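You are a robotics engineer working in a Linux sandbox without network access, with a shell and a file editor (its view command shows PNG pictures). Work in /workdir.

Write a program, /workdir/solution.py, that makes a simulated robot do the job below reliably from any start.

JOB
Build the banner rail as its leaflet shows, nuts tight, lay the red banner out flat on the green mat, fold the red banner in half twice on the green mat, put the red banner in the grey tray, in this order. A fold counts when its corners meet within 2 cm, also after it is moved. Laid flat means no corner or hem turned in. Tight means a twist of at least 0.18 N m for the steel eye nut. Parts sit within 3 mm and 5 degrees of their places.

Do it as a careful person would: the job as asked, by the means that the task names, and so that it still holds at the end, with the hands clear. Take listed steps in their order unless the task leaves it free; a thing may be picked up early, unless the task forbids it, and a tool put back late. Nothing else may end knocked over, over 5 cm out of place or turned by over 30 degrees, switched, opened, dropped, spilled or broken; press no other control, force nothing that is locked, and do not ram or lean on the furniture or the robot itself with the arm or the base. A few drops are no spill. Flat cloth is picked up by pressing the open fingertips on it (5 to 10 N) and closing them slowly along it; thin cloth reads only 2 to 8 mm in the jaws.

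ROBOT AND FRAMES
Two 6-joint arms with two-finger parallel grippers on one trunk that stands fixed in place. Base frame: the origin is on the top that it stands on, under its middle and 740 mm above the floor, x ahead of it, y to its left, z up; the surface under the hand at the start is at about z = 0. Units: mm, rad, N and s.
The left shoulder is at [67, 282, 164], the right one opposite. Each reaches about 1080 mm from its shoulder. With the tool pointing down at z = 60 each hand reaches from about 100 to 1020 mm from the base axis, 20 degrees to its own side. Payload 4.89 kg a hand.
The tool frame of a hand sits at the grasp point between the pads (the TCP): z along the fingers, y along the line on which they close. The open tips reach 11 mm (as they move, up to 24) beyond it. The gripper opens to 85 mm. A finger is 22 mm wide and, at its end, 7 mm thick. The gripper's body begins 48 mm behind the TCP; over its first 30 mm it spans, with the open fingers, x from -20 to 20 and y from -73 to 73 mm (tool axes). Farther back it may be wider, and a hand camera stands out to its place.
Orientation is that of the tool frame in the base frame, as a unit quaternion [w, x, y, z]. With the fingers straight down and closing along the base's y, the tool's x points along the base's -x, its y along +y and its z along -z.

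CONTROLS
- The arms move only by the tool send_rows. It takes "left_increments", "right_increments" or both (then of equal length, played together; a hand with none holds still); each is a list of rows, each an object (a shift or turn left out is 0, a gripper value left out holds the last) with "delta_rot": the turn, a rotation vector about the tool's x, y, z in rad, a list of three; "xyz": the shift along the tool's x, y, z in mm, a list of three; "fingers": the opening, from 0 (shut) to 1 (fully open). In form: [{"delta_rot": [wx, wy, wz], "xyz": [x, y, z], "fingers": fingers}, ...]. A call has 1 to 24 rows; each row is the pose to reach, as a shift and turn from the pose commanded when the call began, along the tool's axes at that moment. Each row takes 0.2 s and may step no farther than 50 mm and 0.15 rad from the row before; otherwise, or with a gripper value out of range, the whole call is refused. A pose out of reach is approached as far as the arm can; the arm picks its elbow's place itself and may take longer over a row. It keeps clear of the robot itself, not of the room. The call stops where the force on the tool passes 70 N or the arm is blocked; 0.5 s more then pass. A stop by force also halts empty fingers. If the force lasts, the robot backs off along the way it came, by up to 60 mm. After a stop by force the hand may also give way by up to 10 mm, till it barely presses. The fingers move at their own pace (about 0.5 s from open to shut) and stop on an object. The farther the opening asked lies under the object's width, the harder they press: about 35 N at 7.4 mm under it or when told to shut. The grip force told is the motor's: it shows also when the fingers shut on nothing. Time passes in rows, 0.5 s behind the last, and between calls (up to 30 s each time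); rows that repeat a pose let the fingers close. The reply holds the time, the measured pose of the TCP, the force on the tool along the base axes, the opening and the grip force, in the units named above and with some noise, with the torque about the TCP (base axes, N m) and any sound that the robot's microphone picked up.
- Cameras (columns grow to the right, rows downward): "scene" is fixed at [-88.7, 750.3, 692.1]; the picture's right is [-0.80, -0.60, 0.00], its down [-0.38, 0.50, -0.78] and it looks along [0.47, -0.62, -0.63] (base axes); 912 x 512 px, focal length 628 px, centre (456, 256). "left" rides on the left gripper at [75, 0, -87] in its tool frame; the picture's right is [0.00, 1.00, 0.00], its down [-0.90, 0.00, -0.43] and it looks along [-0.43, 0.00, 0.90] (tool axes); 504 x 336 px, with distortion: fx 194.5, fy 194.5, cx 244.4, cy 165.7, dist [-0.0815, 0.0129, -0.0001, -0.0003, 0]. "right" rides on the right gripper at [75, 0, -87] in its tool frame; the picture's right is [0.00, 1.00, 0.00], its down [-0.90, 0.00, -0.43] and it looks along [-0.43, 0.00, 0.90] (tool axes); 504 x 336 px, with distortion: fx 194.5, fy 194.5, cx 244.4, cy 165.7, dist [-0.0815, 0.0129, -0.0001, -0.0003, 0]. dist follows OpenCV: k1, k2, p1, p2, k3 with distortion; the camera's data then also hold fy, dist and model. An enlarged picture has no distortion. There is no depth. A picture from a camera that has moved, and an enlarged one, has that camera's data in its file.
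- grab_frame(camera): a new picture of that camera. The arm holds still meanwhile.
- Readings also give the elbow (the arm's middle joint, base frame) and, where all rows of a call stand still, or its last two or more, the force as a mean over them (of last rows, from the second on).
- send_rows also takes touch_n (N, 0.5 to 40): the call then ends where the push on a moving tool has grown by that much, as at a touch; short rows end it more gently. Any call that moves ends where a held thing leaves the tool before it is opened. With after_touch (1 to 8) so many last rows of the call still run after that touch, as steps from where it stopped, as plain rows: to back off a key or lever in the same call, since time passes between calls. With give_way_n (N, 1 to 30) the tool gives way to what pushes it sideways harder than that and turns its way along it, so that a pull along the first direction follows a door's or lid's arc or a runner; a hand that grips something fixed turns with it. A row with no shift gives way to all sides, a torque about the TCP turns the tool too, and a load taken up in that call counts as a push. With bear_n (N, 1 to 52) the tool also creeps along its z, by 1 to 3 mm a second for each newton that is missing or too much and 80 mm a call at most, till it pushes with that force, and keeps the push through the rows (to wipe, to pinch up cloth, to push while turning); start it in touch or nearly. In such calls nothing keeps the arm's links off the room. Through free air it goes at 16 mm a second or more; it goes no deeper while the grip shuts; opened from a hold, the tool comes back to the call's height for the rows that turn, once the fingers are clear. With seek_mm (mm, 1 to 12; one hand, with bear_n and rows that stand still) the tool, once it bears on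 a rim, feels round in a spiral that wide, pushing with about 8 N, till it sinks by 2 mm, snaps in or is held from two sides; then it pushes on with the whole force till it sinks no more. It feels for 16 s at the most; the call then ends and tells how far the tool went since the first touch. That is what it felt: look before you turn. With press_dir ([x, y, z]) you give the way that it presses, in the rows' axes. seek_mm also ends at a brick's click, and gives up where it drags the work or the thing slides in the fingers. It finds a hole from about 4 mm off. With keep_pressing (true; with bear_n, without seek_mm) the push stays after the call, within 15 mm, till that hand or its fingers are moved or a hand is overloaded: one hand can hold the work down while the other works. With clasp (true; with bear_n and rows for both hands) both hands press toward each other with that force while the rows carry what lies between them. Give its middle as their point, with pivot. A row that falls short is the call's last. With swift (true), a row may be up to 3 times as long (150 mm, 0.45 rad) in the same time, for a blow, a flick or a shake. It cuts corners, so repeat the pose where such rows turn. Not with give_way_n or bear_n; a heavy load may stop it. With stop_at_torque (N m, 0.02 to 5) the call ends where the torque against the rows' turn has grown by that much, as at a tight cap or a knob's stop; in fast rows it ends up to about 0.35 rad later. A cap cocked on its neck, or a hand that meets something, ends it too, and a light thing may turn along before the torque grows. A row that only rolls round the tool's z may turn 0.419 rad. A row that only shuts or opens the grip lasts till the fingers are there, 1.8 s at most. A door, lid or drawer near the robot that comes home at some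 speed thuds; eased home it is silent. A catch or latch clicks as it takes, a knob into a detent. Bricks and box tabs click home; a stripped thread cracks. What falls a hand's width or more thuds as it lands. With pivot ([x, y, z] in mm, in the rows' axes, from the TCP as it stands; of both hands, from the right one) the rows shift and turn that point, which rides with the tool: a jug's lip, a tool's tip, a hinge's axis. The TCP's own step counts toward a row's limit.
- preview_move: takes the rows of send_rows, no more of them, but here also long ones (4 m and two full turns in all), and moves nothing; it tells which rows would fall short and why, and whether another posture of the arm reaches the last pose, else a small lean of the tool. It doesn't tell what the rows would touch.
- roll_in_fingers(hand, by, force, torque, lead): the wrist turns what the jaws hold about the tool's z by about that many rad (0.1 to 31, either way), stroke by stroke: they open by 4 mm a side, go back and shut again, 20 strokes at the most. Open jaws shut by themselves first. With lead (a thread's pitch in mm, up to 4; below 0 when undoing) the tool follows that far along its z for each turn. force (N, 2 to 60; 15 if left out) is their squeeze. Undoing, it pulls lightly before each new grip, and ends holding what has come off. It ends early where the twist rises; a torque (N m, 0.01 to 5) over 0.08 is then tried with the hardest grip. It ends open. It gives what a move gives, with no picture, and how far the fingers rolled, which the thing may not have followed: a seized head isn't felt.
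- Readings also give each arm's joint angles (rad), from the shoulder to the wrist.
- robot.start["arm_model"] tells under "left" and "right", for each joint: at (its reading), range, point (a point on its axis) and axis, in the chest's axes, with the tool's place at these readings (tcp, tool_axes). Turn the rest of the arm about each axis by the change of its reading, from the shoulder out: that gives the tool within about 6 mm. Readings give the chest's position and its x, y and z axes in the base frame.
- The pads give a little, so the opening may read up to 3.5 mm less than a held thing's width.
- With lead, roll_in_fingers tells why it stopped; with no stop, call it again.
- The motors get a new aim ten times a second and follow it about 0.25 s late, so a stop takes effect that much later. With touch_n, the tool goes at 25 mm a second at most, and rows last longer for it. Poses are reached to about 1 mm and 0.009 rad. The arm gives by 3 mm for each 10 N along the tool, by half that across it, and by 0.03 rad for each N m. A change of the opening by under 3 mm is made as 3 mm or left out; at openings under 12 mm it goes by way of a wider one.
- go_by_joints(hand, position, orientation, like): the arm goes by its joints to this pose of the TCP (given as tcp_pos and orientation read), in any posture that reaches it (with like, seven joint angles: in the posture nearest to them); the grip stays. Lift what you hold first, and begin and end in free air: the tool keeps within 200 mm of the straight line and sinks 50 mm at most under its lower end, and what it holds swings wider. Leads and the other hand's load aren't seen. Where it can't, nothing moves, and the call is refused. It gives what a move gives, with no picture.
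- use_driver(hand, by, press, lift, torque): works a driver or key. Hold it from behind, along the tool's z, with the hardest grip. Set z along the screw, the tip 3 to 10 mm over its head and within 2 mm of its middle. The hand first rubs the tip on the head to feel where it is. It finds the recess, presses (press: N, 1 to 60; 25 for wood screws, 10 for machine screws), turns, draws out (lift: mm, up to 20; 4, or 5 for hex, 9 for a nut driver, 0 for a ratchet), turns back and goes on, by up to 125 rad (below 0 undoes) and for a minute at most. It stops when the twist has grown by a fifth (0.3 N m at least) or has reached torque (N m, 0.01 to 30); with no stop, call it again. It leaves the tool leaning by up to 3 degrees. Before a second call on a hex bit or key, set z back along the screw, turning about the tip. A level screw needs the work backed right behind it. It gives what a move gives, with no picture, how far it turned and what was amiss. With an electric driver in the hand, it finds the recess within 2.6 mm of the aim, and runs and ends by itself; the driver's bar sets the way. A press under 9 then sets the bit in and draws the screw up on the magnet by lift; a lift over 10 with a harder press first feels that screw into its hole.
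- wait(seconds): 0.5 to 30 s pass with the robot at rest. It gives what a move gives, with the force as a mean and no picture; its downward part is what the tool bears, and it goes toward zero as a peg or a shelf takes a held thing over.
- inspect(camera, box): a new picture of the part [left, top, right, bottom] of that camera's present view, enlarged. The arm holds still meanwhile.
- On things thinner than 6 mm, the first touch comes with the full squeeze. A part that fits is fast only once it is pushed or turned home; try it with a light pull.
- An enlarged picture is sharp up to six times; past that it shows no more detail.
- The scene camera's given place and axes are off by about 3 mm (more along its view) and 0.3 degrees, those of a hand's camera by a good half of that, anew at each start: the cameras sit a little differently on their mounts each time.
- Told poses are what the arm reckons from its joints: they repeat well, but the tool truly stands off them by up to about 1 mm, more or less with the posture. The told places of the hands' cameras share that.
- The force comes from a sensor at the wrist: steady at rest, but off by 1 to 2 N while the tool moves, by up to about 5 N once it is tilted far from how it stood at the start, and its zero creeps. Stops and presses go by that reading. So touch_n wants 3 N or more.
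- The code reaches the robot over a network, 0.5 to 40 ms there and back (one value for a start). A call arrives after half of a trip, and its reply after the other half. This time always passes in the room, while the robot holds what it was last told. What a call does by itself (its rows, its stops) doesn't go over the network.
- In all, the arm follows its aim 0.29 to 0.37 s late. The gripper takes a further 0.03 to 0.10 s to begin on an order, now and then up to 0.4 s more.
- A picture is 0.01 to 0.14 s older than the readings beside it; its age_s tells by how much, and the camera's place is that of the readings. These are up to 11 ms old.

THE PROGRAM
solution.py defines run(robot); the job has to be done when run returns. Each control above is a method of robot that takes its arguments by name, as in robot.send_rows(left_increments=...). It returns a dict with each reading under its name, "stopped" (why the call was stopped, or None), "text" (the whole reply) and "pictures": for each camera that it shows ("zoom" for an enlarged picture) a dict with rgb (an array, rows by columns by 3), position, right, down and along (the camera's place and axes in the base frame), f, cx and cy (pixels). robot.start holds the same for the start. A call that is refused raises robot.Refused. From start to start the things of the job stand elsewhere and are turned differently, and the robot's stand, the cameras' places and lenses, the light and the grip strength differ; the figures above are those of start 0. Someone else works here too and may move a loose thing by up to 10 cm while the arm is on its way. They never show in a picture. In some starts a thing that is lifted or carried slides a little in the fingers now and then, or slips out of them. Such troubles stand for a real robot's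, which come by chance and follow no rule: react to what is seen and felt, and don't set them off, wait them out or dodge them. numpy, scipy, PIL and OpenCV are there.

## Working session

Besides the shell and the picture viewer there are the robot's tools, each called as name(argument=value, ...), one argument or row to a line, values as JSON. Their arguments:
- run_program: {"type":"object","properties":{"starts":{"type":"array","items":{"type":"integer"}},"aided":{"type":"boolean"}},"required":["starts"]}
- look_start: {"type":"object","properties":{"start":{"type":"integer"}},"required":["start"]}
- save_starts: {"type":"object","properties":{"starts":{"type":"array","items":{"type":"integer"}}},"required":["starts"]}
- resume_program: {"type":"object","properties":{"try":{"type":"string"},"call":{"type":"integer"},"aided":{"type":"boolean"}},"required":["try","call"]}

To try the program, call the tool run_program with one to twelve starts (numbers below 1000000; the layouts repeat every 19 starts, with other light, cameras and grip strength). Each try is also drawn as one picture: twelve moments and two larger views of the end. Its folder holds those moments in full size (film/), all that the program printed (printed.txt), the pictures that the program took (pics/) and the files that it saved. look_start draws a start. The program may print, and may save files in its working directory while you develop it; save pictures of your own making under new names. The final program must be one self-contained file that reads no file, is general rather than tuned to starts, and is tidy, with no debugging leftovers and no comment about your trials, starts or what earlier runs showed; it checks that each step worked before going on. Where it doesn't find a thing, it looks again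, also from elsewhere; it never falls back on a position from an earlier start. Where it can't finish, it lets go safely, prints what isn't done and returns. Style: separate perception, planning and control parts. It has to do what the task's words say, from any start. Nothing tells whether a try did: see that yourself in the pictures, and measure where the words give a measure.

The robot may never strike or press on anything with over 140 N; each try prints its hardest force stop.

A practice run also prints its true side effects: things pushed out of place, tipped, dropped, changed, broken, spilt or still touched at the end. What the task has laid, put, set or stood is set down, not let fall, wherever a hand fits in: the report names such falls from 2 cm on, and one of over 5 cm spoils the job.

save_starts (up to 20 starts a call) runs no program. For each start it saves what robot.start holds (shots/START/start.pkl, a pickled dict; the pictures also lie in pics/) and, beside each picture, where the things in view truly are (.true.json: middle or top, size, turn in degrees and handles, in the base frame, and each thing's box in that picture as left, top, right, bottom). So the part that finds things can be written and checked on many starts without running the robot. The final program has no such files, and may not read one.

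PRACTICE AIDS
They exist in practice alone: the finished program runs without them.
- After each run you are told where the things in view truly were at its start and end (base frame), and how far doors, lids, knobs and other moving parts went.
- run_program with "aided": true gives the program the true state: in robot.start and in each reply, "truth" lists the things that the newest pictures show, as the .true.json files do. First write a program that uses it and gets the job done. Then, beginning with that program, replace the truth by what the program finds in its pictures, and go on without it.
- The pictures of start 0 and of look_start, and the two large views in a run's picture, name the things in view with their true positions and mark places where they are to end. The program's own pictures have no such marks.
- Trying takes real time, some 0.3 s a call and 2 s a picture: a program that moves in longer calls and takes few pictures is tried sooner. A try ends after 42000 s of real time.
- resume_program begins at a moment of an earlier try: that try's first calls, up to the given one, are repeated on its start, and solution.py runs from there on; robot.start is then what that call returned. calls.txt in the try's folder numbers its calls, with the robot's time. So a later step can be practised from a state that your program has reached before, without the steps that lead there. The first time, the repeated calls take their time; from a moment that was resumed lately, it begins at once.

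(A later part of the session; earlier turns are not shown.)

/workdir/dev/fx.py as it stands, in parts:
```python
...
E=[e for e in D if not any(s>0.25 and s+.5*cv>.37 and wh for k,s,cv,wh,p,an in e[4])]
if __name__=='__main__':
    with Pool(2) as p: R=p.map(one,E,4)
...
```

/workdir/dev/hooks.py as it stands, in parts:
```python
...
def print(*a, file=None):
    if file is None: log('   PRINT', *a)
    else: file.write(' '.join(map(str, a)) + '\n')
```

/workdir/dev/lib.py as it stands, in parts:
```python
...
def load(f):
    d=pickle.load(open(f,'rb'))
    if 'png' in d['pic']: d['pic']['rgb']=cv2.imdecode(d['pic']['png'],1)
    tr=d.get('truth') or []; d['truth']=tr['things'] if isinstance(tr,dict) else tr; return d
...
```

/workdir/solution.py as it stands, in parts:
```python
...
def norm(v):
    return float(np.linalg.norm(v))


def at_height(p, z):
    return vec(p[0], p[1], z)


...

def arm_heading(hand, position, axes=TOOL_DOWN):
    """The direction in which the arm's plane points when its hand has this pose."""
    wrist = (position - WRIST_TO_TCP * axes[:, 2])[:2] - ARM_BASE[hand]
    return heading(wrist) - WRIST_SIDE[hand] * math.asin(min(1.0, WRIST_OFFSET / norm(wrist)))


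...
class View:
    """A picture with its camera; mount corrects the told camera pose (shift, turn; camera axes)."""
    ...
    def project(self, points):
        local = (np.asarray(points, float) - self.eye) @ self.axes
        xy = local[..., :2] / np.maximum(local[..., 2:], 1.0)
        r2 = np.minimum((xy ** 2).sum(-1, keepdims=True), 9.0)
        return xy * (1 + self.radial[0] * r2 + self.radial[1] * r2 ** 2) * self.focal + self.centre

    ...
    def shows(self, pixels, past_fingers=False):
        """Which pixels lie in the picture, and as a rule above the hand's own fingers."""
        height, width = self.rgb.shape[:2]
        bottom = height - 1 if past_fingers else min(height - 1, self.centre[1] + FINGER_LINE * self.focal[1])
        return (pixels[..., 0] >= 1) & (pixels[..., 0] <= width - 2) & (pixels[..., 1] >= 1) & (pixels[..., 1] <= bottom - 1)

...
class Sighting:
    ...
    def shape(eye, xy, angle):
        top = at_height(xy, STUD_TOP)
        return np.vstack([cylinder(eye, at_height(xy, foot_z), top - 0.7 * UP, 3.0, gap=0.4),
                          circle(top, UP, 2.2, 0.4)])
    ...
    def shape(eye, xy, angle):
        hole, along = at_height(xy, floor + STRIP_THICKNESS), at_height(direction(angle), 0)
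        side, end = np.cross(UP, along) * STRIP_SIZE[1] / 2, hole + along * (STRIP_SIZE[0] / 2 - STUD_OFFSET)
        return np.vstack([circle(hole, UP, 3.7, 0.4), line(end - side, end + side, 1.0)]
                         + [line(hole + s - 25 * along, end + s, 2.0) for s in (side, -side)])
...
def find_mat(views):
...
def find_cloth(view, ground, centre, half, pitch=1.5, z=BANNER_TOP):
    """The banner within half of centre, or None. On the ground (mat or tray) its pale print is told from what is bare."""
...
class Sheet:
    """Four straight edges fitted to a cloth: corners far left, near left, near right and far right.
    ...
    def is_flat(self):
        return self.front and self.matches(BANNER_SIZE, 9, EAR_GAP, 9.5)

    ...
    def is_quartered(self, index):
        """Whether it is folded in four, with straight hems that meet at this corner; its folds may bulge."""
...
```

View /workdir/view/a.png

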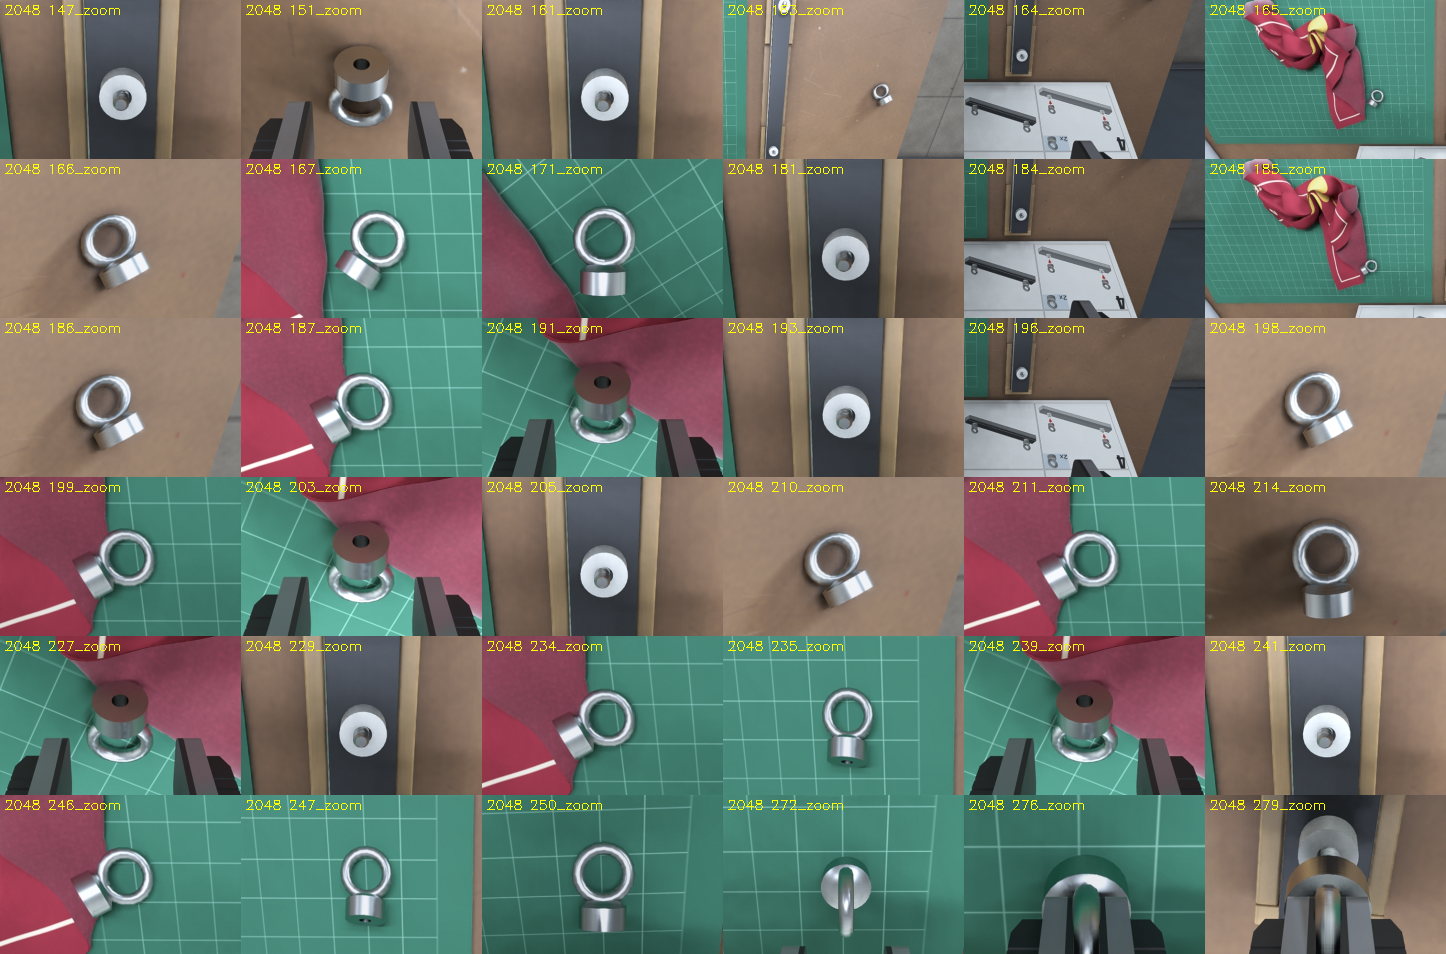

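run_program(
  starts=[2060,2061,2062,2063,2064,2065,2066,2067,2068,2069,2070,2071],
)

```text
start 2060: the program ran to its end; ended at 892 s after 537 calls; force stops 0; side effects: none; picture: runs/112_start2060/film.png
truly, at the start (base frame, mm): black clamp strip middle [250.0, 261.0, 5.0], turned 8.0 degrees; white nylon spacer middle [261.0, 424.0, 5.0], turned 77.0 degrees; steel eye nut middle [275.0, 364.0, 8.0], turned -162.0 degrees; steel eye nut middle [355.0, 340.0, 8.0], turned 119.0 degrees; red banner middle [389.0, -202.0, 25.0], its own corners [[265.0, -253.0, 4.0], [371.0, -257.0, 4.0], [490.0, -324.0, 4.0], [447.0, -146.0, 5.0]], 25% lying open; green mat top [322.0, -150.0, 3.0], turned -90.0 degrees; grey tray top [380.0, -557.0, 4.0], turned -87.0 degrees; banner rail leaflet middle [594.0, 150.0, 133.0], turned -90.0 degrees; banner rail middle [322.0, 185.0, 29.0], turned 0.0 degrees
truly, at the end (base frame, mm): black clamp strip middle [323.0, 185.0, 28.0], turned 0.0 degrees; steel eye nut middle [437.0, 185.0, 63.0], turned 0.0 degrees; steel eye nut middle [207.0, 186.0, 63.0], turned 0.0 degrees; red banner middle [412.0, -560.0, 9.0], its own corners [[523.0, -614.0, 8.0], [518.0, -616.0, 12.0], [519.0, -612.0, 13.0], [524.0, -607.0, 5.0]], 26% lying open; green mat top [322.0, -150.0, 3.0], turned -90.0 degrees; grey tray top [380.0, -557.0, 4.0], turned -87.0 degrees; banner rail middle [322.0, 185.0, 29.0], turned 0.0 degrees; grey tray middle [380.0, -557.0, 18.0], turned -87.0 degrees; banner rail leaflet middle [594.0, 150.0, 133.0], turned -90.0 degrees
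trying again: the standing nut is no longer where it was seen
trying again: the fingers did not get the banner
done: the rail is built and the banner lies folded in the tray

start 2061: the program ran to its end; ended at 577 s after 358 calls; force stops 0; side effects: none; picture: runs/112_start2061/film.png
truly, at the start (base frame, mm): black clamp strip middle [335.0, 310.0, 5.0], turned 5.0 degrees; white nylon spacer middle [228.0, 432.0, 5.0], turned 68.0 degrees; white nylon spacer middle [339.0, 411.0, 5.0], turned 73.0 degrees; steel eye nut middle [477.0, 378.0, 8.0], turned -180.0 degrees; steel eye nut middle [388.0, 449.0, 8.0], turned -36.0 degrees; red banner middle [359.0, -37.0, 25.0], its own corners [[294.0, -137.0, 4.0], [380.0, -95.0, 4.0], [520.0, -39.0, 22.0], [330.0, -46.0, 69.0]], 22% lying open; green mat top [372.0, -100.0, 3.0], turned -90.0 degrees; grey tray top [382.0, -515.0, 4.0], turned -91.0 degrees; banner rail leaflet middle [644.0, 200.0, 133.0], turned -90.0 degrees
truly, at the end (base frame, mm): black clamp strip middle [371.0, 236.0, 28.0], turned 0.0 degrees; white nylon spacer middle [486.0, 235.0, 38.0], turned -102.0 degrees; white nylon spacer middle [256.0, 235.0, 38.0], turned 18.0 degrees; steel eye nut middle [256.0, 236.0, 63.0], turned 0.0 degrees; steel eye nut middle [486.0, 235.0, 63.0], turned -5.0 degrees; red banner middle [408.0, -512.0, 9.0], its own corners [[519.0, -564.0, 12.0], [517.0, -562.0, 5.0], [518.0, -565.0, 6.0], [514.0, -570.0, 7.0]], 26% lying open; green mat top [372.0, -100.0, 3.0], turned -90.0 degrees; grey tray top [382.0, -515.0, 4.0], turned -91.0 degrees; banner rail middle [371.0, 236.0, 29.0], turned 0.0 degrees; grey tray middle [382.0, -515.0, 18.0], turned -91.0 degrees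; banner rail leaflet middle [644.0, 200.0, 133.0], turned -90.0 degrees
done: the rail is built and the banner lies folded in the tray

start 2062: the program ran to its end; ended at 605 s after 366 calls; force stops 0; side effects: none; picture: runs/112_start2062/film.png
truly, at the start (base frame, mm): black clamp strip middle [373.0, 311.0, 5.0], turned -3.0 degrees; white nylon spacer middle [296.0, 388.0, 5.0], turned -124.0 degrees; white nylon spacer middle [523.0, 387.0, 5.0], turned 88.0 degrees; steel eye nut middle [383.0, 373.0, 8.0], turned -99.0 degrees; red banner middle [320.0, -47.0, 24.0], its own corners [[256.0, -169.0, 4.0], [353.0, -109.0, 8.0], [435.0, -65.0, 4.0], [280.0, 10.0, 51.0]], 22% lying open; green mat top [372.0, -100.0, 3.0], turned -90.0 degrees; grey tray top [331.0, -548.0, 4.0], turned -96.0 degrees; banner rail leaflet middle [646.0, 218.0, 133.0], turned -89.0 degrees; banner rail middle [372.0, 235.0, 29.0], turned 0.0 degrees
truly, at the end (base frame, mm): black clamp strip middle [371.0, 236.0, 28.0], turned 0.0 degrees; white nylon spacer middle [256.0, 236.0, 38.0], turned -178.0 degrees; white nylon spacer middle [486.0, 235.0, 38.0], turned 41.0 degrees; steel eye nut middle [486.0, 236.0, 63.0], turned -3.0 degrees; red banner middle [358.0, -549.0, 8.0], its own corners [[461.0, -619.0, 10.0], [461.0, -614.0, 5.0], [458.0, -619.0, 6.0], [455.0, -623.0, 6.0]], 26% lying open; green mat top [372.0, -100.0, 3.0], turned -90.0 degrees; grey tray top [331.0, -548.0, 4.0], turned -96.0 degrees; banner rail middle [371.0, 236.0, 29.0], turned 0.0 degrees; grey tray middle [331.0, -548.0, 18.0], turned -96.0 degrees; banner rail leaflet middle [646.0, 218.0, 133.0], turned -89.0 degrees
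done: the rail is built and the banner lies folded in the tray

start 2063: the program ran to its end; ended at 634 s after 385 calls; force stops 0; side effects: none; picture: runs/112_start2063/film.png
truly, at the start (base frame, mm): black clamp strip middle [342.0, 320.0, 5.0], turned 4.0 degrees; white nylon spacer middle [219.0, 421.0, 5.0], turned -105.0 degrees; white nylon spacer middle [376.0, 406.0, 5.0], turned -48.0 degrees; steel eye nut middle [328.0, 385.0, 8.0], turned 74.0 degrees; steel eye nut middle [450.0, 418.0, 8.0], turned -160.0 degrees; red banner middle [399.0, -164.0, 27.0], its own corners [[323.0, -252.0, 4.0], [410.0, -221.0, 4.0], [537.0, -193.0, 4.0], [370.0, -95.0, 33.0]], 21% lying open; green mat top [372.0, -100.0, 3.0], turned -90.0 degrees; grey tray top [443.0, -546.0, 4.0], turned -91.0 degrees; banner rail leaflet middle [644.0, 200.0, 133.0], turned -90.0 degrees; banner rail middle [372.0, 235.0, 29.0], turned 0.0 degrees
truly, at the end (base frame, mm): black clamp strip middle [372.0, 236.0, 28.0], turned 0.0 degrees; white nylon spacer middle [486.0, 235.0, 38.0], turned 91.0 degrees; white nylon spacer middle [257.0, 236.0, 38.0], turned -107.0 degrees; steel eye nut middle [256.0, 236.0, 63.0], turned -3.0 degrees; steel eye nut middle [486.0, 235.0, 63.0], turned 0.0 degrees; red banner middle [472.0, -545.0, 10.0], its own corners [[579.0, -604.0, 9.0], [577.0, -604.0, 5.0], [578.0, -606.0, 7.0], [573.0, -609.0, 7.0]], 25% lying open; green mat top [372.0, -100.0, 3.0], turned -90.0 degrees; grey tray top [443.0, -546.0, 4.0], turned -91.0 degrees; banner rail middle [371.0, 236.0, 29.0], turned 0.0 degrees; grey tray middle [443.0, -546.0, 18.0], turned -91.0 degrees; banner rail leaflet middle [644.0, 200.0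, 133.0], turned -90.0 degrees
done: the rail is built and the banner lies folded in the tray

start 2064: the program ran to its end; ended at 561 s after 343 calls; force stops 0; side effects: none; picture: runs/112_start2064/film.png
truly, at the start (base frame, mm): black clamp strip middle [364.0, 271.0, 5.0], turned -1.0 degrees; white nylon spacer middle [446.0, 372.0, 5.0], turned 63.0 degrees; white nylon spacer middle [176.0, 391.0, 5.0], turned -85.0 degrees; steel eye nut middle [37.0, 172.0, 8.0], turned -7.0 degrees; steel eye nut middle [375.0, 348.0, 8.0], turned 125.0 degrees; red banner middle [367.0, -94.0, 25.0], its own corners [[288.0, -198.0, 4.0], [391.0, -157.0, 4.0], [525.0, -120.0, 6.0], [369.0, -22.0, 29.0]], 23% lying open; green mat top [372.0, -150.0, 3.0], turned -90.0 degrees; grey tray top [401.0, -581.0, 4.0], turned -84.0 degrees; banner rail leaflet middle [644.0, 150.0, 133.0], turned -90.0 degrees; banner rail middle [372.0, 185.0, 29.0], turned 0.0 degrees
truly, at the end (base frame, mm): black clamp strip middle [373.0, 186.0, 28.0], turned 0.0 degrees; white nylon spacer middle [257.0, 186.0, 38.0], turned 10.0 degrees; steel eye nut middle [257.0, 186.0, 63.0], turned 0.0 degrees; steel eye nut middle [487.0, 185.0, 63.0], turned 1.0 degrees; red banner middle [428.0, -577.0, 10.0], its own corners [[540.0, -624.0, 14.0], [538.0, -624.0, 5.0], [538.0, -628.0, 7.0], [537.0, -631.0, 7.0]], 25% lying open; green mat top [372.0, -150.0, 3.0], turned -90.0 degrees; grey tray top [401.0, -581.0, 4.0], turned -84.0 degrees; banner rail middle [372.0, 186.0, 29.0], turned 0.0 degrees; grey tray middle [401.0, -581.0, 18.0], turned -84.0 degrees; banner rail leaflet middle [644.0, 150.0, 133.0], turned -90.0 degrees
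done: the rail is built and the banner lies folded in the tray

start 2065: the program ran to its end; ended at 640 s after 389 calls; force stops 0; side effects: none; picture: runs/112_start2065/film.png
truly, at the start (base frame, mm): black clamp strip middle [297.0, 254.0, 5.0], turned 179.0 degrees; white nylon spacer middle [365.0, 319.0, 5.0], turned 155.0 degrees; white nylon spacer middle [40.0, 226.0, 5.0], turned -77.0 degrees; steel eye nut middle [259.0, 411.0, 8.0], turned 128.0 degrees; steel eye nut middle [90.0, 282.0, 8.0], turned 79.0 degrees; red banner middle [314.0, -169.0, 24.0], its own corners [[216.0, -249.0, 4.0], [309.0, -219.0, 4.0], [466.0, -239.0, 4.0], [333.0, -106.0, 39.0]], 24% lying open; green mat top [322.0, -150.0, 3.0], turned -90.0 degrees; grey tray top [319.0, -582.0, 4.0], turned -82.0 degrees; banner rail leaflet middle [594.0, 150.0, 133.0], turned -90.0 degrees
truly, at the end (base frame, mm): black clamp strip middle [323.0, 185.0, 28.0], turned -180.0 degrees; white nylon spacer middle [207.0, 186.0, 38.0], turned 83.0 degrees; steel eye nut middle [437.0, 185.0, 63.0], turned -3.0 degrees; steel eye nut middle [207.0, 186.0, 63.0], turned -3.0 degrees; red banner middle [348.0, -578.0, 9.0], its own corners [[458.0, -626.0, 12.0], [454.0, -640.0, 5.0], [456.0, -639.0, 6.0], [450.0, -637.0, 8.0]], 25% lying open; green mat top [322.0, -150.0, 3.0], turned -90.0 degrees; grey tray top [319.0, -582.0, 4.0], turned -82.0 degrees; banner rail middle [322.0, 186.0, 29.0], turned 0.0 degrees; grey tray middle [319.0, -582.0, 18.0], turned -82.0 degrees; banner rail leaflet middle [594.0, 150.0, 133.0], turned -90.0 degrees
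done: the rail is built and the banner lies folded in the tray

start 2066: the program ran to its end; ended at 625 s after 384 calls; force stops 0; side effects: none; picture: runs/112_start2066/film.png
truly, at the start (base frame, mm): black clamp strip middle [323.0, 244.0, 5.0], turned -1.0 degrees; white nylon spacer middle [378.0, 402.0, 5.0], turned -44.0 degrees; steel eye nut middle [282.0, 403.0, 8.0], turned 101.0 degrees; steel eye nut middle [423.0, 355.0, 8.0], turned 171.0 degrees; red banner middle [326.0, -177.0, 23.0], its own corners [[211.0, -254.0, 4.0], [317.0, -257.0, 4.0], [479.0, -253.0, 4.0], [343.0, -102.0, 4.0]], 31% lying open; green mat top [322.0, -150.0, 3.0], turned -90.0 degrees; grey tray top [358.0, -594.0, 4.0], turned -96.0 degrees; banner rail leaflet middle [594.0, 150.0, 133.0], turned -90.0 degrees; banner rail middle [322.0, 185.0, 29.0], turned 0.0 degrees
truly, at the end (base frame, mm): black clamp strip middle [322.0, 185.0, 28.0], turned 0.0 degrees; white nylon spacer middle [207.0, 185.0, 38.0], turned -76.0 degrees; white nylon spacer middle [437.0, 185.0, 38.0], turned -111.0 degrees; steel eye nut middle [437.0, 185.0, 63.0], turned 2.0 degrees; steel eye nut middle [207.0, 186.0, 63.0], turned 4.0 degrees; red banner middle [387.0, -596.0, 9.0], its own corners [[475.0, -681.0, 8.0], [479.0, -677.0, 5.0], [473.0, -680.0, 7.0], [469.0, -683.0, 7.0]], 26% lying open; green mat top [322.0, -150.0, 3.0], turned -90.0 degrees; grey tray top [358.0, -594.0, 4.0], turned -96.0 degrees; banner rail middle [322.0, 185.0, 29.0], turned 0.0 degrees; grey tray middle [358.0, -594.0, 18.0], turned -96.0 degrees; banner rail leaflet middle [594.0, 150.0, 133.0], turned -90.0 degrees
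trying again: the fingers missed the standing nut
trying again: the standing nut is no longer where it was seen
trying again: the standing nut slipped
done: the rail is built and the banner lies folded in the tray

start 2067: the program ran to its end; ended at 612 s after 389 calls; force stops 0; side effects: none; picture: runs/112_start2067/film.png
truly, at the start (base frame, mm): black clamp strip middle [300.0, 311.0, 5.0], turned 4.0 degrees; white nylon spacer middle [300.0, 430.0, 5.0], turned 51.0 degrees; white nylon spacer middle [260.0, 397.0, 5.0], turned -105.0 degrees; steel eye nut middle [381.0, 442.0, 8.0], turned -59.0 degrees; steel eye nut middle [477.0, 400.0, 8.0], turned 154.0 degrees; red banner middle [340.0, -57.0, 23.0], its own corners [[254.0, -171.0, 4.0], [360.0, -141.0, 4.0], [504.0, -59.0, 4.0], [342.0, 12.0, 29.0]], 24% lying open; green mat top [372.0, -100.0, 3.0], turned -90.0 degrees; grey tray top [465.0, -527.0, 4.0], turned -78.0 degrees; banner rail leaflet middle [644.0, 200.0, 133.0], turned -90.0 degrees; banner rail middle [372.0, 235.0, 29.0], turned 0.0 degrees
truly, at the end (base frame, mm): black clamp strip middle [371.0, 235.0, 28.0], turned 0.0 degrees; white nylon spacer middle [486.0, 235.0, 38.0], turned 3.0 degrees; white nylon spacer middle [257.0, 234.0, 38.0], turned -126.0 degrees; steel eye nut middle [486.0, 235.0, 63.0], turned 0.0 degrees; steel eye nut middle [257.0, 234.0, 63.0], turned -178.0 degrees; red banner middle [490.0, -519.0, 9.0], its own corners [[609.0, -547.0, 11.0], [608.0, -540.0, 5.0], [609.0, -545.0, 7.0], [607.0, -554.0, 7.0]], 26% lying open; green mat top [372.0, -100.0, 3.0], turned -90.0 degrees; grey tray top [465.0, -527.0, 4.0], turned -78.0 degrees; banner rail middle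 [371.0, 235.0, 29.0], turned 0.0 degrees; grey tray middle [465.0, -527.0, 18.0], turned -78.0 degrees; banner rail leaflet middle [644.0, 200.0, 133.0], turned -90.0 degrees
trying again: the fingers missed the flat spacer
trying again: the flat spacer is no longer where it was seen
trying again: the standing nut slipped
done: the rail is built and the banner lies folded in the tray

start 2068: the program ran to its end; ended at 619 s after 369 calls; force stops 0; side effects: none; picture: runs/112_start2068/film.png
truly, at the start (base frame, mm): black clamp strip middle [372.0, 307.0, 5.0], turned 0.0 degrees; white nylon spacer middle [538.0, 456.0, 5.0], turned -4.0 degrees; steel eye nut middle [388.0, 450.0, 8.0], turned 37.0 degrees; steel eye nut middle [263.0, 356.0, 8.0], turned 108.0 degrees; red banner middle [349.0, -110.0, 24.0], its own corners [[230.0, -148.0, 4.0], [325.0, -173.0, 4.0], [469.0, -217.0, 4.0], [399.0, -54.0, 20.0]], 23% lying open; grey tray top [461.0, -540.0, 4.0], turned -93.0 degrees; banner rail leaflet middle [644.0, 200.0, 133.0], turned -90.0 degrees; banner rail middle [372.0, 235.0, 29.0], turned 0.0 degrees
truly, at the end (base frame, mm): black clamp strip middle [372.0, 236.0, 28.0], turned 0.0 degrees; white nylon spacer middle [487.0, 235.0, 38.0], turned -46.0 degrees; steel eye nut middle [487.0, 236.0, 63.0], turned 1.0 degrees; red banner middle [490.0, -545.0, 8.0], its own corners [[600.0, -596.0, 10.0], [597.0, -604.0, 5.0], [597.0, -606.0, 7.0], [594.0, -607.0, 8.0]], 27% lying open; green mat top [372.0, -100.0, 3.0], turned -90.0 degrees; grey tray top [461.0, -540.0, 4.0], turned -93.0 degrees; banner rail middle [372.0, 236.0, 29.0], turned 0.0 degrees; grey tray middle [461.0, -540.0, 18.0],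 turned -93.0 degrees; banner rail leaflet middle [644.0, 200.0, 133.0], turned -90.0 degrees
trying again: the fingers missed the standing nut
trying again: the standing nut is no longer where it was seen
done: the rail is built and the banner lies folded in the tray

start 2069: the program ran to its end; ended at 590 s after 357 calls; force stops 0; side effects: none; picture: runs/112_start2069/film.png
truly, at the start (base frame, mm): black clamp strip middle [303.0, 340.0, 5.0], turned 4.0 degrees; white nylon spacer middle [214.0, 421.0, 5.0], turned 60.0 degrees; white nylon spacer middle [422.0, 392.0, 5.0], turned 169.0 degrees; steel eye nut middle [490.0, 322.0, 8.0], turned 15.0 degrees; steel eye nut middle [407.0, 451.0, 8.0], turned 106.0 degrees; red banner middle [354.0, -109.0, 25.0], its own corners [[235.0, -165.0, 4.0], [343.0, -169.0, 5.0], [484.0, -204.0, 4.0], [401.0, -43.0, 16.0]], 25% lying open; green mat top [372.0, -100.0, 3.0], turned -90.0 degrees; grey tray top [475.0, -522.0, 4.0], turned -70.0 degrees; banner rail leaflet middle [644.0, 200.0, 133.0], turned -90.0 degrees; banner rail middle [372.0, 235.0, 29.0], turned 0.0 degrees
truly, at the end (base frame, mm): black clamp strip middle [372.0, 235.0, 28.0], turned 0.0 degrees; white nylon spacer middle [257.0, 235.0, 38.0], turned 111.0 degrees; steel eye nut middle [256.0, 236.0, 63.0], turned 1.0 degrees; steel eye nut middle [486.0, 235.0, 63.0], turned -1.0 degrees; red banner middle [502.0, -516.0, 9.0], its own corners [[624.0, -530.0, 8.0], [622.0, -527.0, 5.0], [624.0, -531.0, 7.0], [621.0, -537.0, 7.0]], 26% lying open; green mat top [372.0, -100.0, 3.0], turned -90.0 degrees; grey tray top [475.0, -522.0, 4.0], turned -70.0 degrees; banner rail middle [371.0, 236.0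, 29.0], turned 0.0 degrees; grey tray middle [475.0, -522.0, 18.0], turned -70.0 degrees; banner rail leaflet middle [644.0, 200.0, 133.0], turned -90.0 degrees
done: the rail is built and the banner lies folded in the tray

start 2070: the program ran to its end; ended at 717 s after 419 calls; force stops 0; side effects: none; picture: runs/112_start2070/film.png
truly, at the start (base frame, mm): black clamp strip middle [372.0, 307.0, 5.0], turned 0.0 degrees; white nylon spacer middle [177.0, 214.0, 5.0], turned -117.0 degrees; white nylon spacer middle [449.0, 355.0, 5.0], turned -151.0 degrees; steel eye nut middle [250.0, 361.0, 8.0], turned -32.0 degrees; steel eye nut middle [279.0, 450.0, 8.0], turned 72.0 degrees; red banner middle [447.0, -120.0, 23.0], its own corners [[352.0, -218.0, 4.0], [455.0, -202.0, 4.0], [529.0, -165.0, 4.0], [427.0, 10.0, 4.0]], 28% lying open; green mat top [372.0, -100.0, 3.0], turned -90.0 degrees; grey tray top [329.0, -503.0, 4.0], turned -95.0 degrees; banner rail leaflet middle [644.0, 200.0, 133.0], turned -90.0 degrees; banner rail middle [372.0, 235.0, 29.0], turned 0.0 degrees
truly, at the end (base frame, mm): black clamp strip middle [372.0, 235.0, 28.0], turned 0.0 degrees; white nylon spacer middle [487.0, 235.0, 38.0], turned 159.0 degrees; steel eye nut middle [257.0, 235.0, 63.0], turned -1.0 degrees; steel eye nut middle [487.0, 235.0, 63.0], turned -3.0 degrees; red banner middle [363.0, -508.0, 9.0], its own corners [[457.0, -590.0, 6.0], [446.0, -594.0, 6.0], [455.0, -585.0, 12.0], [449.0, -594.0, 5.0]], 26% lying open; green mat top [372.0, -100.0, 3.0], turned -90.0 degrees; grey tray top [329.0, -503.0, 4.0], turned -95.0 degrees; banner rail middle [372.0, 235.0, 29.0], turned 0.0 degrees; grey tray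 middle [329.0, -503.0, 18.0], turned -95.0 degrees; banner rail leaflet middle [644.0, 200.0, 133.0], turned -90.0 degrees
done: the rail is built and the banner lies folded in the tray

start 2071: the program ran to its end; ended at 604 s after 346 calls; force stops 0; side effects: none; picture: runs/112_start2071/film.png
truly, at the start (base frame, mm): black clamp strip middle [348.0, 297.0, 5.0], turned 1.0 degrees; white nylon spacer middle [121.0, 293.0, 5.0], turned 81.0 degrees; white nylon spacer middle [368.0, 423.0, 5.0], turned 15.0 degrees; steel eye nut middle [274.0, 437.0, 8.0], turned 161.0 degrees; steel eye nut middle [389.0, 364.0, 8.0], turned 29.0 degrees; red banner middle [347.0, -36.0, 23.0], its own corners [[218.0, -102.0, 4.0], [331.0, -54.0, 4.0], [498.0, -105.0, 4.0], [369.0, 24.0, 39.0]], 24% lying open; green mat top [372.0, -100.0, 3.0], turned -90.0 degrees; banner rail leaflet middle [644.0, 200.0, 133.0], turned -90.0 degrees
truly, at the end (base frame, mm): black clamp strip middle [372.0, 236.0, 28.0], turned 0.0 degrees; white nylon spacer middle [258.0, 235.0, 38.0], turned -36.0 degrees; white nylon spacer middle [487.0, 236.0, 38.0], turned -40.0 degrees; steel eye nut middle [487.0, 236.0, 63.0], turned -2.0 degrees; steel eye nut middle [257.0, 235.0, 63.0], turned 2.0 degrees; red banner middle [351.0, -550.0, 8.0], its own corners [[455.0, -614.0, 12.0], [453.0, -618.0, 5.0], [453.0, -618.0, 7.0], [448.0, -624.0, 8.0]], 26% lying open; green mat top [372.0, -100.0, 3.0], turned -90.0 degrees; grey tray top [327.0, -535.0, 4.0], turned -103.0 degrees; banner rail middle [372.0, 235.0, 29.0], turned 0.0 degrees; grey tray middle [327.0, -535.0, 18.0], turned -103.0 degrees; banner rail leaflet middle [644.0, 200.0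, 133.0], turned -90.0 degrees
done: the rail is built and the banner lies folded in the tray
```

```bash
cd /workdir && cmp solution.py /tmp/solution_v17.py && cmp solution.py runs/112_start2060/solution.py && cmp solution.py runs/111_start2048/solution.py && echo "solution.py is the tried build"; python - <<'E'
import numpy as np, itertools, json, glob, cv2, os
C={2060:[[523,-614,8],[518,-616,12],[519,-612,13],[524,-607,5]],
2061:[[519,-564,12],[517,-562,5],[518,-565,6],[514,-570,7]],
2062:[[461,-619,10],[461,-614,5],[458,-619,6],[455,-623,6]],
2063:[[579,-604,9],[577,-604,5],[578,-606,7],[573,-609,7]],
2064:[[540,-624,14],[538,-624,5],[538,-628,7],[537,-631,7]],
2065:[[458,-626,12],[454,-640,5],[456,-639,6],[450,-637,8]],
2066:[[475,-681,8],[479,-677,5],[473,-680,7],[469,-683,7]],
2067:[[609,-547,11],[608,-540,5],[609,-545,7],[607,-554,7]],
2068:[[600,-596,10],[597,-604,5],[597,-606,7],[594,-607,8]],
2069:[[624,-530,8],[622,-527,5],[624,-531,7],[621,-537,7]],
2070:[[457,-590,6],[446,-594,6],[455,-585,12],[449,-594,5]],
2071:[[455,-614,12],[453,-618,5],[453,-618,7],[448,-624,8]]}
for k,c in C.items():
    c=np.array(c,float); print(k, round(max(np.linalg.norm(a-b) for a,b in itertools.combinations(c,2)),1), end='; ')
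print()
studs=[(2060,(207,186)),(2060,(437,185)),(2062,(256,236)),(2064,(487,185)),(2065,(437,185)),(2068,(257,236)),(2069,(486,235)),(2070,(257,235))]
cols=[]
for s,xy in studs:
    c=[]
    for j in sorted(glob.glob(f'runs/112_start{s}/pics/*.json'), key=lambda p:int(os.path.basename(p).split('_')[0])):
        d=json.load(open(j))
        P=np.array([*xy,50.])-np.array(d['position']); z=P@d['along']
        if z<=0: continue
        u=d['cx']+d['f']*(P@d['right'])/z; v=d['cy']+d['f']*(P@d['down'])/z
        im=cv2.imread(j[:-5]+'.png'); r=int(30*d['f']/z)
        if r<u<im.shape[1]-r and r<v<im.shape[0]-r:
            crop=cv2.resize(im[int(v)-r:int(v)+r,int(u)-r:int(u)+r],(170,170),interpolation=cv2.INTER_CUBIC)
            cv2.putText(crop,f'{s} x{xy[0]} {os.path.basename(j)[:3]}',(2,12),0,0.42,(0,255,255),1)
            c.append(crop)
    pick=c[-4:]
    while len(pick)<4: pick.insert(0,pick[0]*0)
    cols.append(np.vstack(pick))
cv2.imwrite('view/a.png',np.hstack(cols))
E
echo; cat runs/11[12]_*/printed.txt | sed 's/row [0-9]*/row N/' | sort | uniq -c | sort -rn | cut -c1-170
echo; grep -l -E "slipped|left the tool" runs/11[12]_*/printed.txt; echo; grep -c "trying again" runs/11[12]_*/printed.txt | grep -vc ":0"
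```

```text
solution.py is the tried build
2060 12.9; 2061 9.3; 2062 10.9; 2063 8.1; 2064 10.3; 2065 16.2; 2066 11.8; 2067 14.2; 2068 12.7; 2069 10.2; 2070 14.1; 2071 12.8; 

     24 done: the rail is built and the banner lies folded in the tray
      6 trying again: the strip's holes were not seen
      6 trying again: the lying nut is no longer where it was seen
      4 trying again: the standing nut is no longer where it was seen
      4 trying again: a move was cut short: stopped in row N (right hand): the held thing left the tool; the commanded pose is now the measured one
      3 trying again: the standing nut slipped
      3 trying again: the flat spacer is no longer where it was seen
      3 trying again: the fingers missed the standing nut
      3 trying again: the fingers missed the flat spacer
      2 trying again: the strip is no longer where it was seen
      2 trying again: the fingers did not get the banner
      1 trying again: the left hand did not get where it was sent
      1 trying again: the fingers missed the strip

runs/111_start2048/printed.txt
runs/111_start2058/printed.txt
runs/112_start2066/printed.txt
runs/112_start2067/printed.txt

12
```

View /workdir/view/a.png

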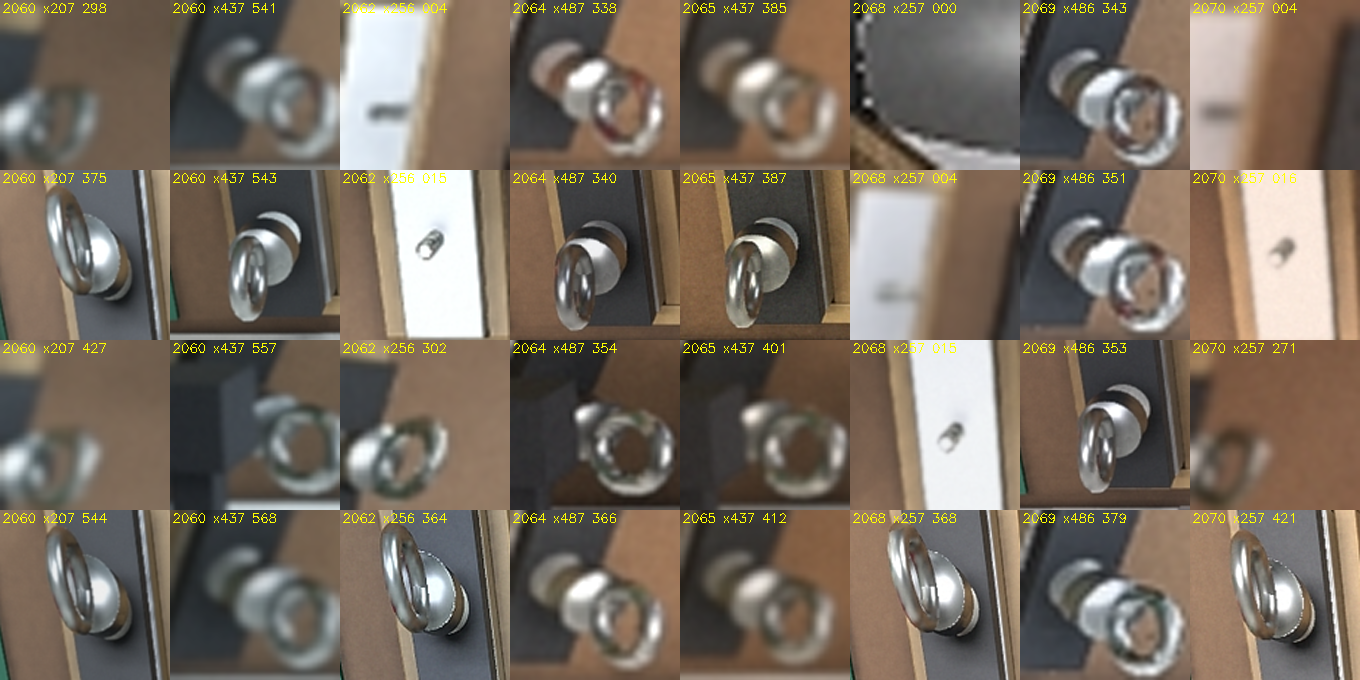

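```bash
cd /workdir && grep -n "^class BannerJob" -A150 src/70_cloth.py; grep -n "def survey" -A32 src/70_cloth.py
```

```text
568:class BannerJob:
569-    """Looks at the banner again and again, and does what its state calls for."""
570-
571-    def __init__(self, arms, eyes, scene):
572-        self.scene, self.fingers = scene, Fingers(arms, eyes, scene)
573-        self.spreader = Spreader(arms, eyes, scene, self.fingers)
574-        self.folder = Folder(arms, eyes, scene, self.fingers)
575-        self.stower = Stower(arms, eyes, scene, self.fingers)
576-        self.folded = False  # both folds went as planned, and no hand has touched the banner since
577-
578-    def do(self):
579-        mishaps = 0
580-        for _ in range(150):
581-            try:
582-                if self.step(afresh=mishaps > 2):
583-                    return
584-                mishaps = 0
585-            except Mishap as mishap:
586-                print("trying again:", mishap)
587-                mishaps += 1
588-                self.fingers.recover()
589-        raise Failed("the banner did not get into the tray" if self.folded else "the banner did not come flat and folded")
590-
591-    def step(self, afresh):
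592-        """Takes the next step, or begins afresh; tells whether the banner lies folded in the tray afterwards."""
593-        mat = self.scene.mat
594-        sheet = Sheet(self.fingers.survey(), mat)
595-        if self.folded and not afresh and sheet.is_quartered(2) and sheet.lies_on(mat, 15):
596-            packet = self.stower.approach(sheet)
597-            self.folded = False
598-            self.stower.stow(packet)
599-            return self.stower.finish()
600-        self.folded = False
601-        pinches = sheet.is_flat() and sheet.lies_on(mat, 8) and self.spreader.tried and fold_pinches(sheet, self.scene)
602-        if afresh:
603-            self.spreader.by_corners(sheet.cloth)
604-        elif not pinches:
605-            self.spreader.improve(sheet)
606-        elif not self.spreader.lay_down_corner(sheet):
607-            self.folder.fold(sheet, pinches)
608-            self.folded = True
609-        return False
29:    def survey(self):
30-        """The banner as the right hand sees it from above."""
31-        mat = self.scene.mat
32-        self.look_over(on_mat(mat, -20, 0))
33-        cloth = find_cloth(self.eyes.area("right", mat.xy, SURVEY_HALF), mat, mat.xy, SURVEY_HALF)
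34-        if cloth and not cloth.cut_off:
35-            return cloth
36-        for lookout in (None,) + LOOKOUTS:
37-            if lookout:
38-                self.look_over(vec(*lookout))
39-            cloth = find_cloth(self.eyes.whole("right"), mat, mat.xy, vec(400, 700), 2.5)
40-            if cloth:
41-                self.look_over(vec(cloth.centre[0] + 30, min(cloth.centre[1], mat.xy[1] + 120)))
42-                return find_cloth(self.eyes.area("right", cloth.centre, 290), mat, cloth.centre, 290) or cloth
43-        raise Failed("the banner is not to be seen")
44-
45-    def find_raised_corner(self, sheet):
46-        """The index of a corner that stands up, or None. Seen from outside, such a corner seems cut short."""
47-        self.arms.travel({hand: self.standby(hand) for hand in HANDS}, 140, opening=44)
48-        gaps = []
49-        for index, corner in enumerate(sheet.corners):
50-            near = find_cloth(self.eyes.area(HANDS[index // 2], corner, 110), self.scene.mat, corner, 110)
51-            gaps.append(near.tip_near(corner).gap if near else 0.0)
52-        return int(np.argmax(gaps)) if max(gaps) > RAISED_GAP else None
53-
54-    def tips(self, hand):
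55-        position, axes = self.arms.aim[hand]
56-        return position + TIP_REACH * axes[:, 2]
57-
58-    def holds(self, hand):
59-        return self.arms.width(hand) > 0.4
60-
61-    def carry(self, stages, **options):
--
541:    def survey(self):
542-        """The banner in the tray, or None if it is not seen within the rim."""
543-        tray = self.scene.tray
544-        self.fingers.look_over(tray.xy + (50, 0), 300)
545-        view = self.eyes.area("right", tray.xy, 200)
546-        tray = self.scene.tray = find_tray(view, tray, 60) or tray
547-        cloth = find_cloth(view, Box(tray.xy, tray.angle, TRAY_SIZE - 24), tray.xy, 200, z=TRAY_FLOOR + 5)
548-        sheet = cloth and Sheet(cloth, tray)
549-        return sheet if sheet and sheet.lies_on(tray, 5) else None
550-
551-    def wipe_corners(self, sheet):
552-        """Tips over the upper corners if the jaws have left them standing; the jaws stay ajar so as to catch nothing."""
553-        wipe = packet_wipe(sheet, self.scene.tray)
554-        self.fingers.come_over([wipe], None, 0.0)
555-        self.arms.follow([{"right": hovering(wipe._replace(spot=wipe.spot + share * wipe.shift), gap)}
556-                          for share, gap in ((0, 15), (1, 13))], step=15, touch_n=8)
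557-        self.fingers.rise(["right"], 50)
558-
559-    def finish(self):
560-        """Tidies the banner in the tray; tells whether it lies there folded."""
561-        sheet = self.survey()
562-        if sheet:
563-            self.wipe_corners(sheet)
564-            sheet = self.survey()
565-        return bool(sheet) and sheet.is_quartered(0)
566-
567-
568-class BannerJob:
569-    """Looks at the banner again and again, and does what its state calls for."""
570-
571-    def __init__(self, arms, eyes, scene):
572-        self.scene, self.fingers = scene, Fingers(arms, eyes, scene)
573-        self.spreader = Spreader(arms, eyes, scene, self.fingers)
```

```bash
cd /workdir && cat > /tmp/stages.py <<'E'
import json,glob,os,cv2,numpy as np,sys
sys.path.insert(0,'/workdir')
import solution as S
from multiprocessing import Pool
def V(j):
    d=json.load(open(j)); d['rgb']=cv2.imread(j[:-5]+'.png')[:,:,::-1].copy(); return S.View(d)
def one(run):
    js=sorted(glob.glob(run+'/pics/*.json'), key=lambda p:int(os.path.basename(p).split('_')[0]))
    mat=S.find_mat([V([j for j in js if j.endswith('_right.json')][2])])
    seq=[];flat=quart=None
    for j in js:
        if 'zoom' not in j or int(os.path.basename(j).split('_')[0])<200: continue
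        d=json.load(open(j))
        if d['position'][2]<330: continue
        v=V(j)
        if not v.shows(v.project(np.array([S.at_height(mat.xy+np.array(o),3) for o in ((-120,-230),(120,230),(-120,230),(120,-230))]))).all(): continue
        c=S.find_cloth(v,mat,mat.xy,S.SURVEY_HALF)
        if not c or c.cut_off: continue
        sh=S.Sheet(c,mat); n=os.path.basename(j).split('_')[0]
        if sh.is_flat(): flat=j; seq.append('F'+n)
        elif sh.is_quartered(2): quart=j; seq.append('Q'+n)
    return run,seq,flat,quart
if __name__=='__main__':
    R=Pool(6).map(one,sorted(glob.glob('runs/11[12]_start*')))
    for r in R: print(r[0][-4:],' '.join(r[1]))
    for k,name in ((2,'flat'),(3,'quart')):
        ims=[]
        for r in R:
            im=cv2.resize(cv2.imread(r[k][:-5]+'.png'),(360,240),interpolation=cv2.INTER_AREA) if r[k] else np.zeros((240,360,3),np.uint8)
            cv2.putText(im,r[0][-4:]+' '+(os.path.basename(r[k])[:3] if r[k] else '-'),(3,14),0,0.5,(0,255,255),1); ims.append(im)
        cv2.imwrite(f'view/{name}.png',np.vstack([np.hstack(ims[i:i+4]) for i in range(0,24,4)]))
E
python /tmp/stages.py
```

```text
2048 F481 Q509
2049 F372 Q400
2050 F406 Q433
2051 F443 Q470 F706 Q733
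2052 F338 Q366
2053 F361 F373 Q401
2054 F396 Q424
2055 F329 Q357
2056 F314 Q342
2057 F511 Q539
2058 F598 Q625
2059 F388 F400 Q428
2060 F371 Q399 F541 Q568
2061 F352 Q380
2062 F361 Q388
2063 F382 Q410
2064 F338 Q366
2065 F373 F385 Q412
2066 F359 F371 F380 Q407
2067 F385 Q413
2068 F365 Q393
2069 F351 Q379
2070 F418 Q445
2071 F342 Q370
```

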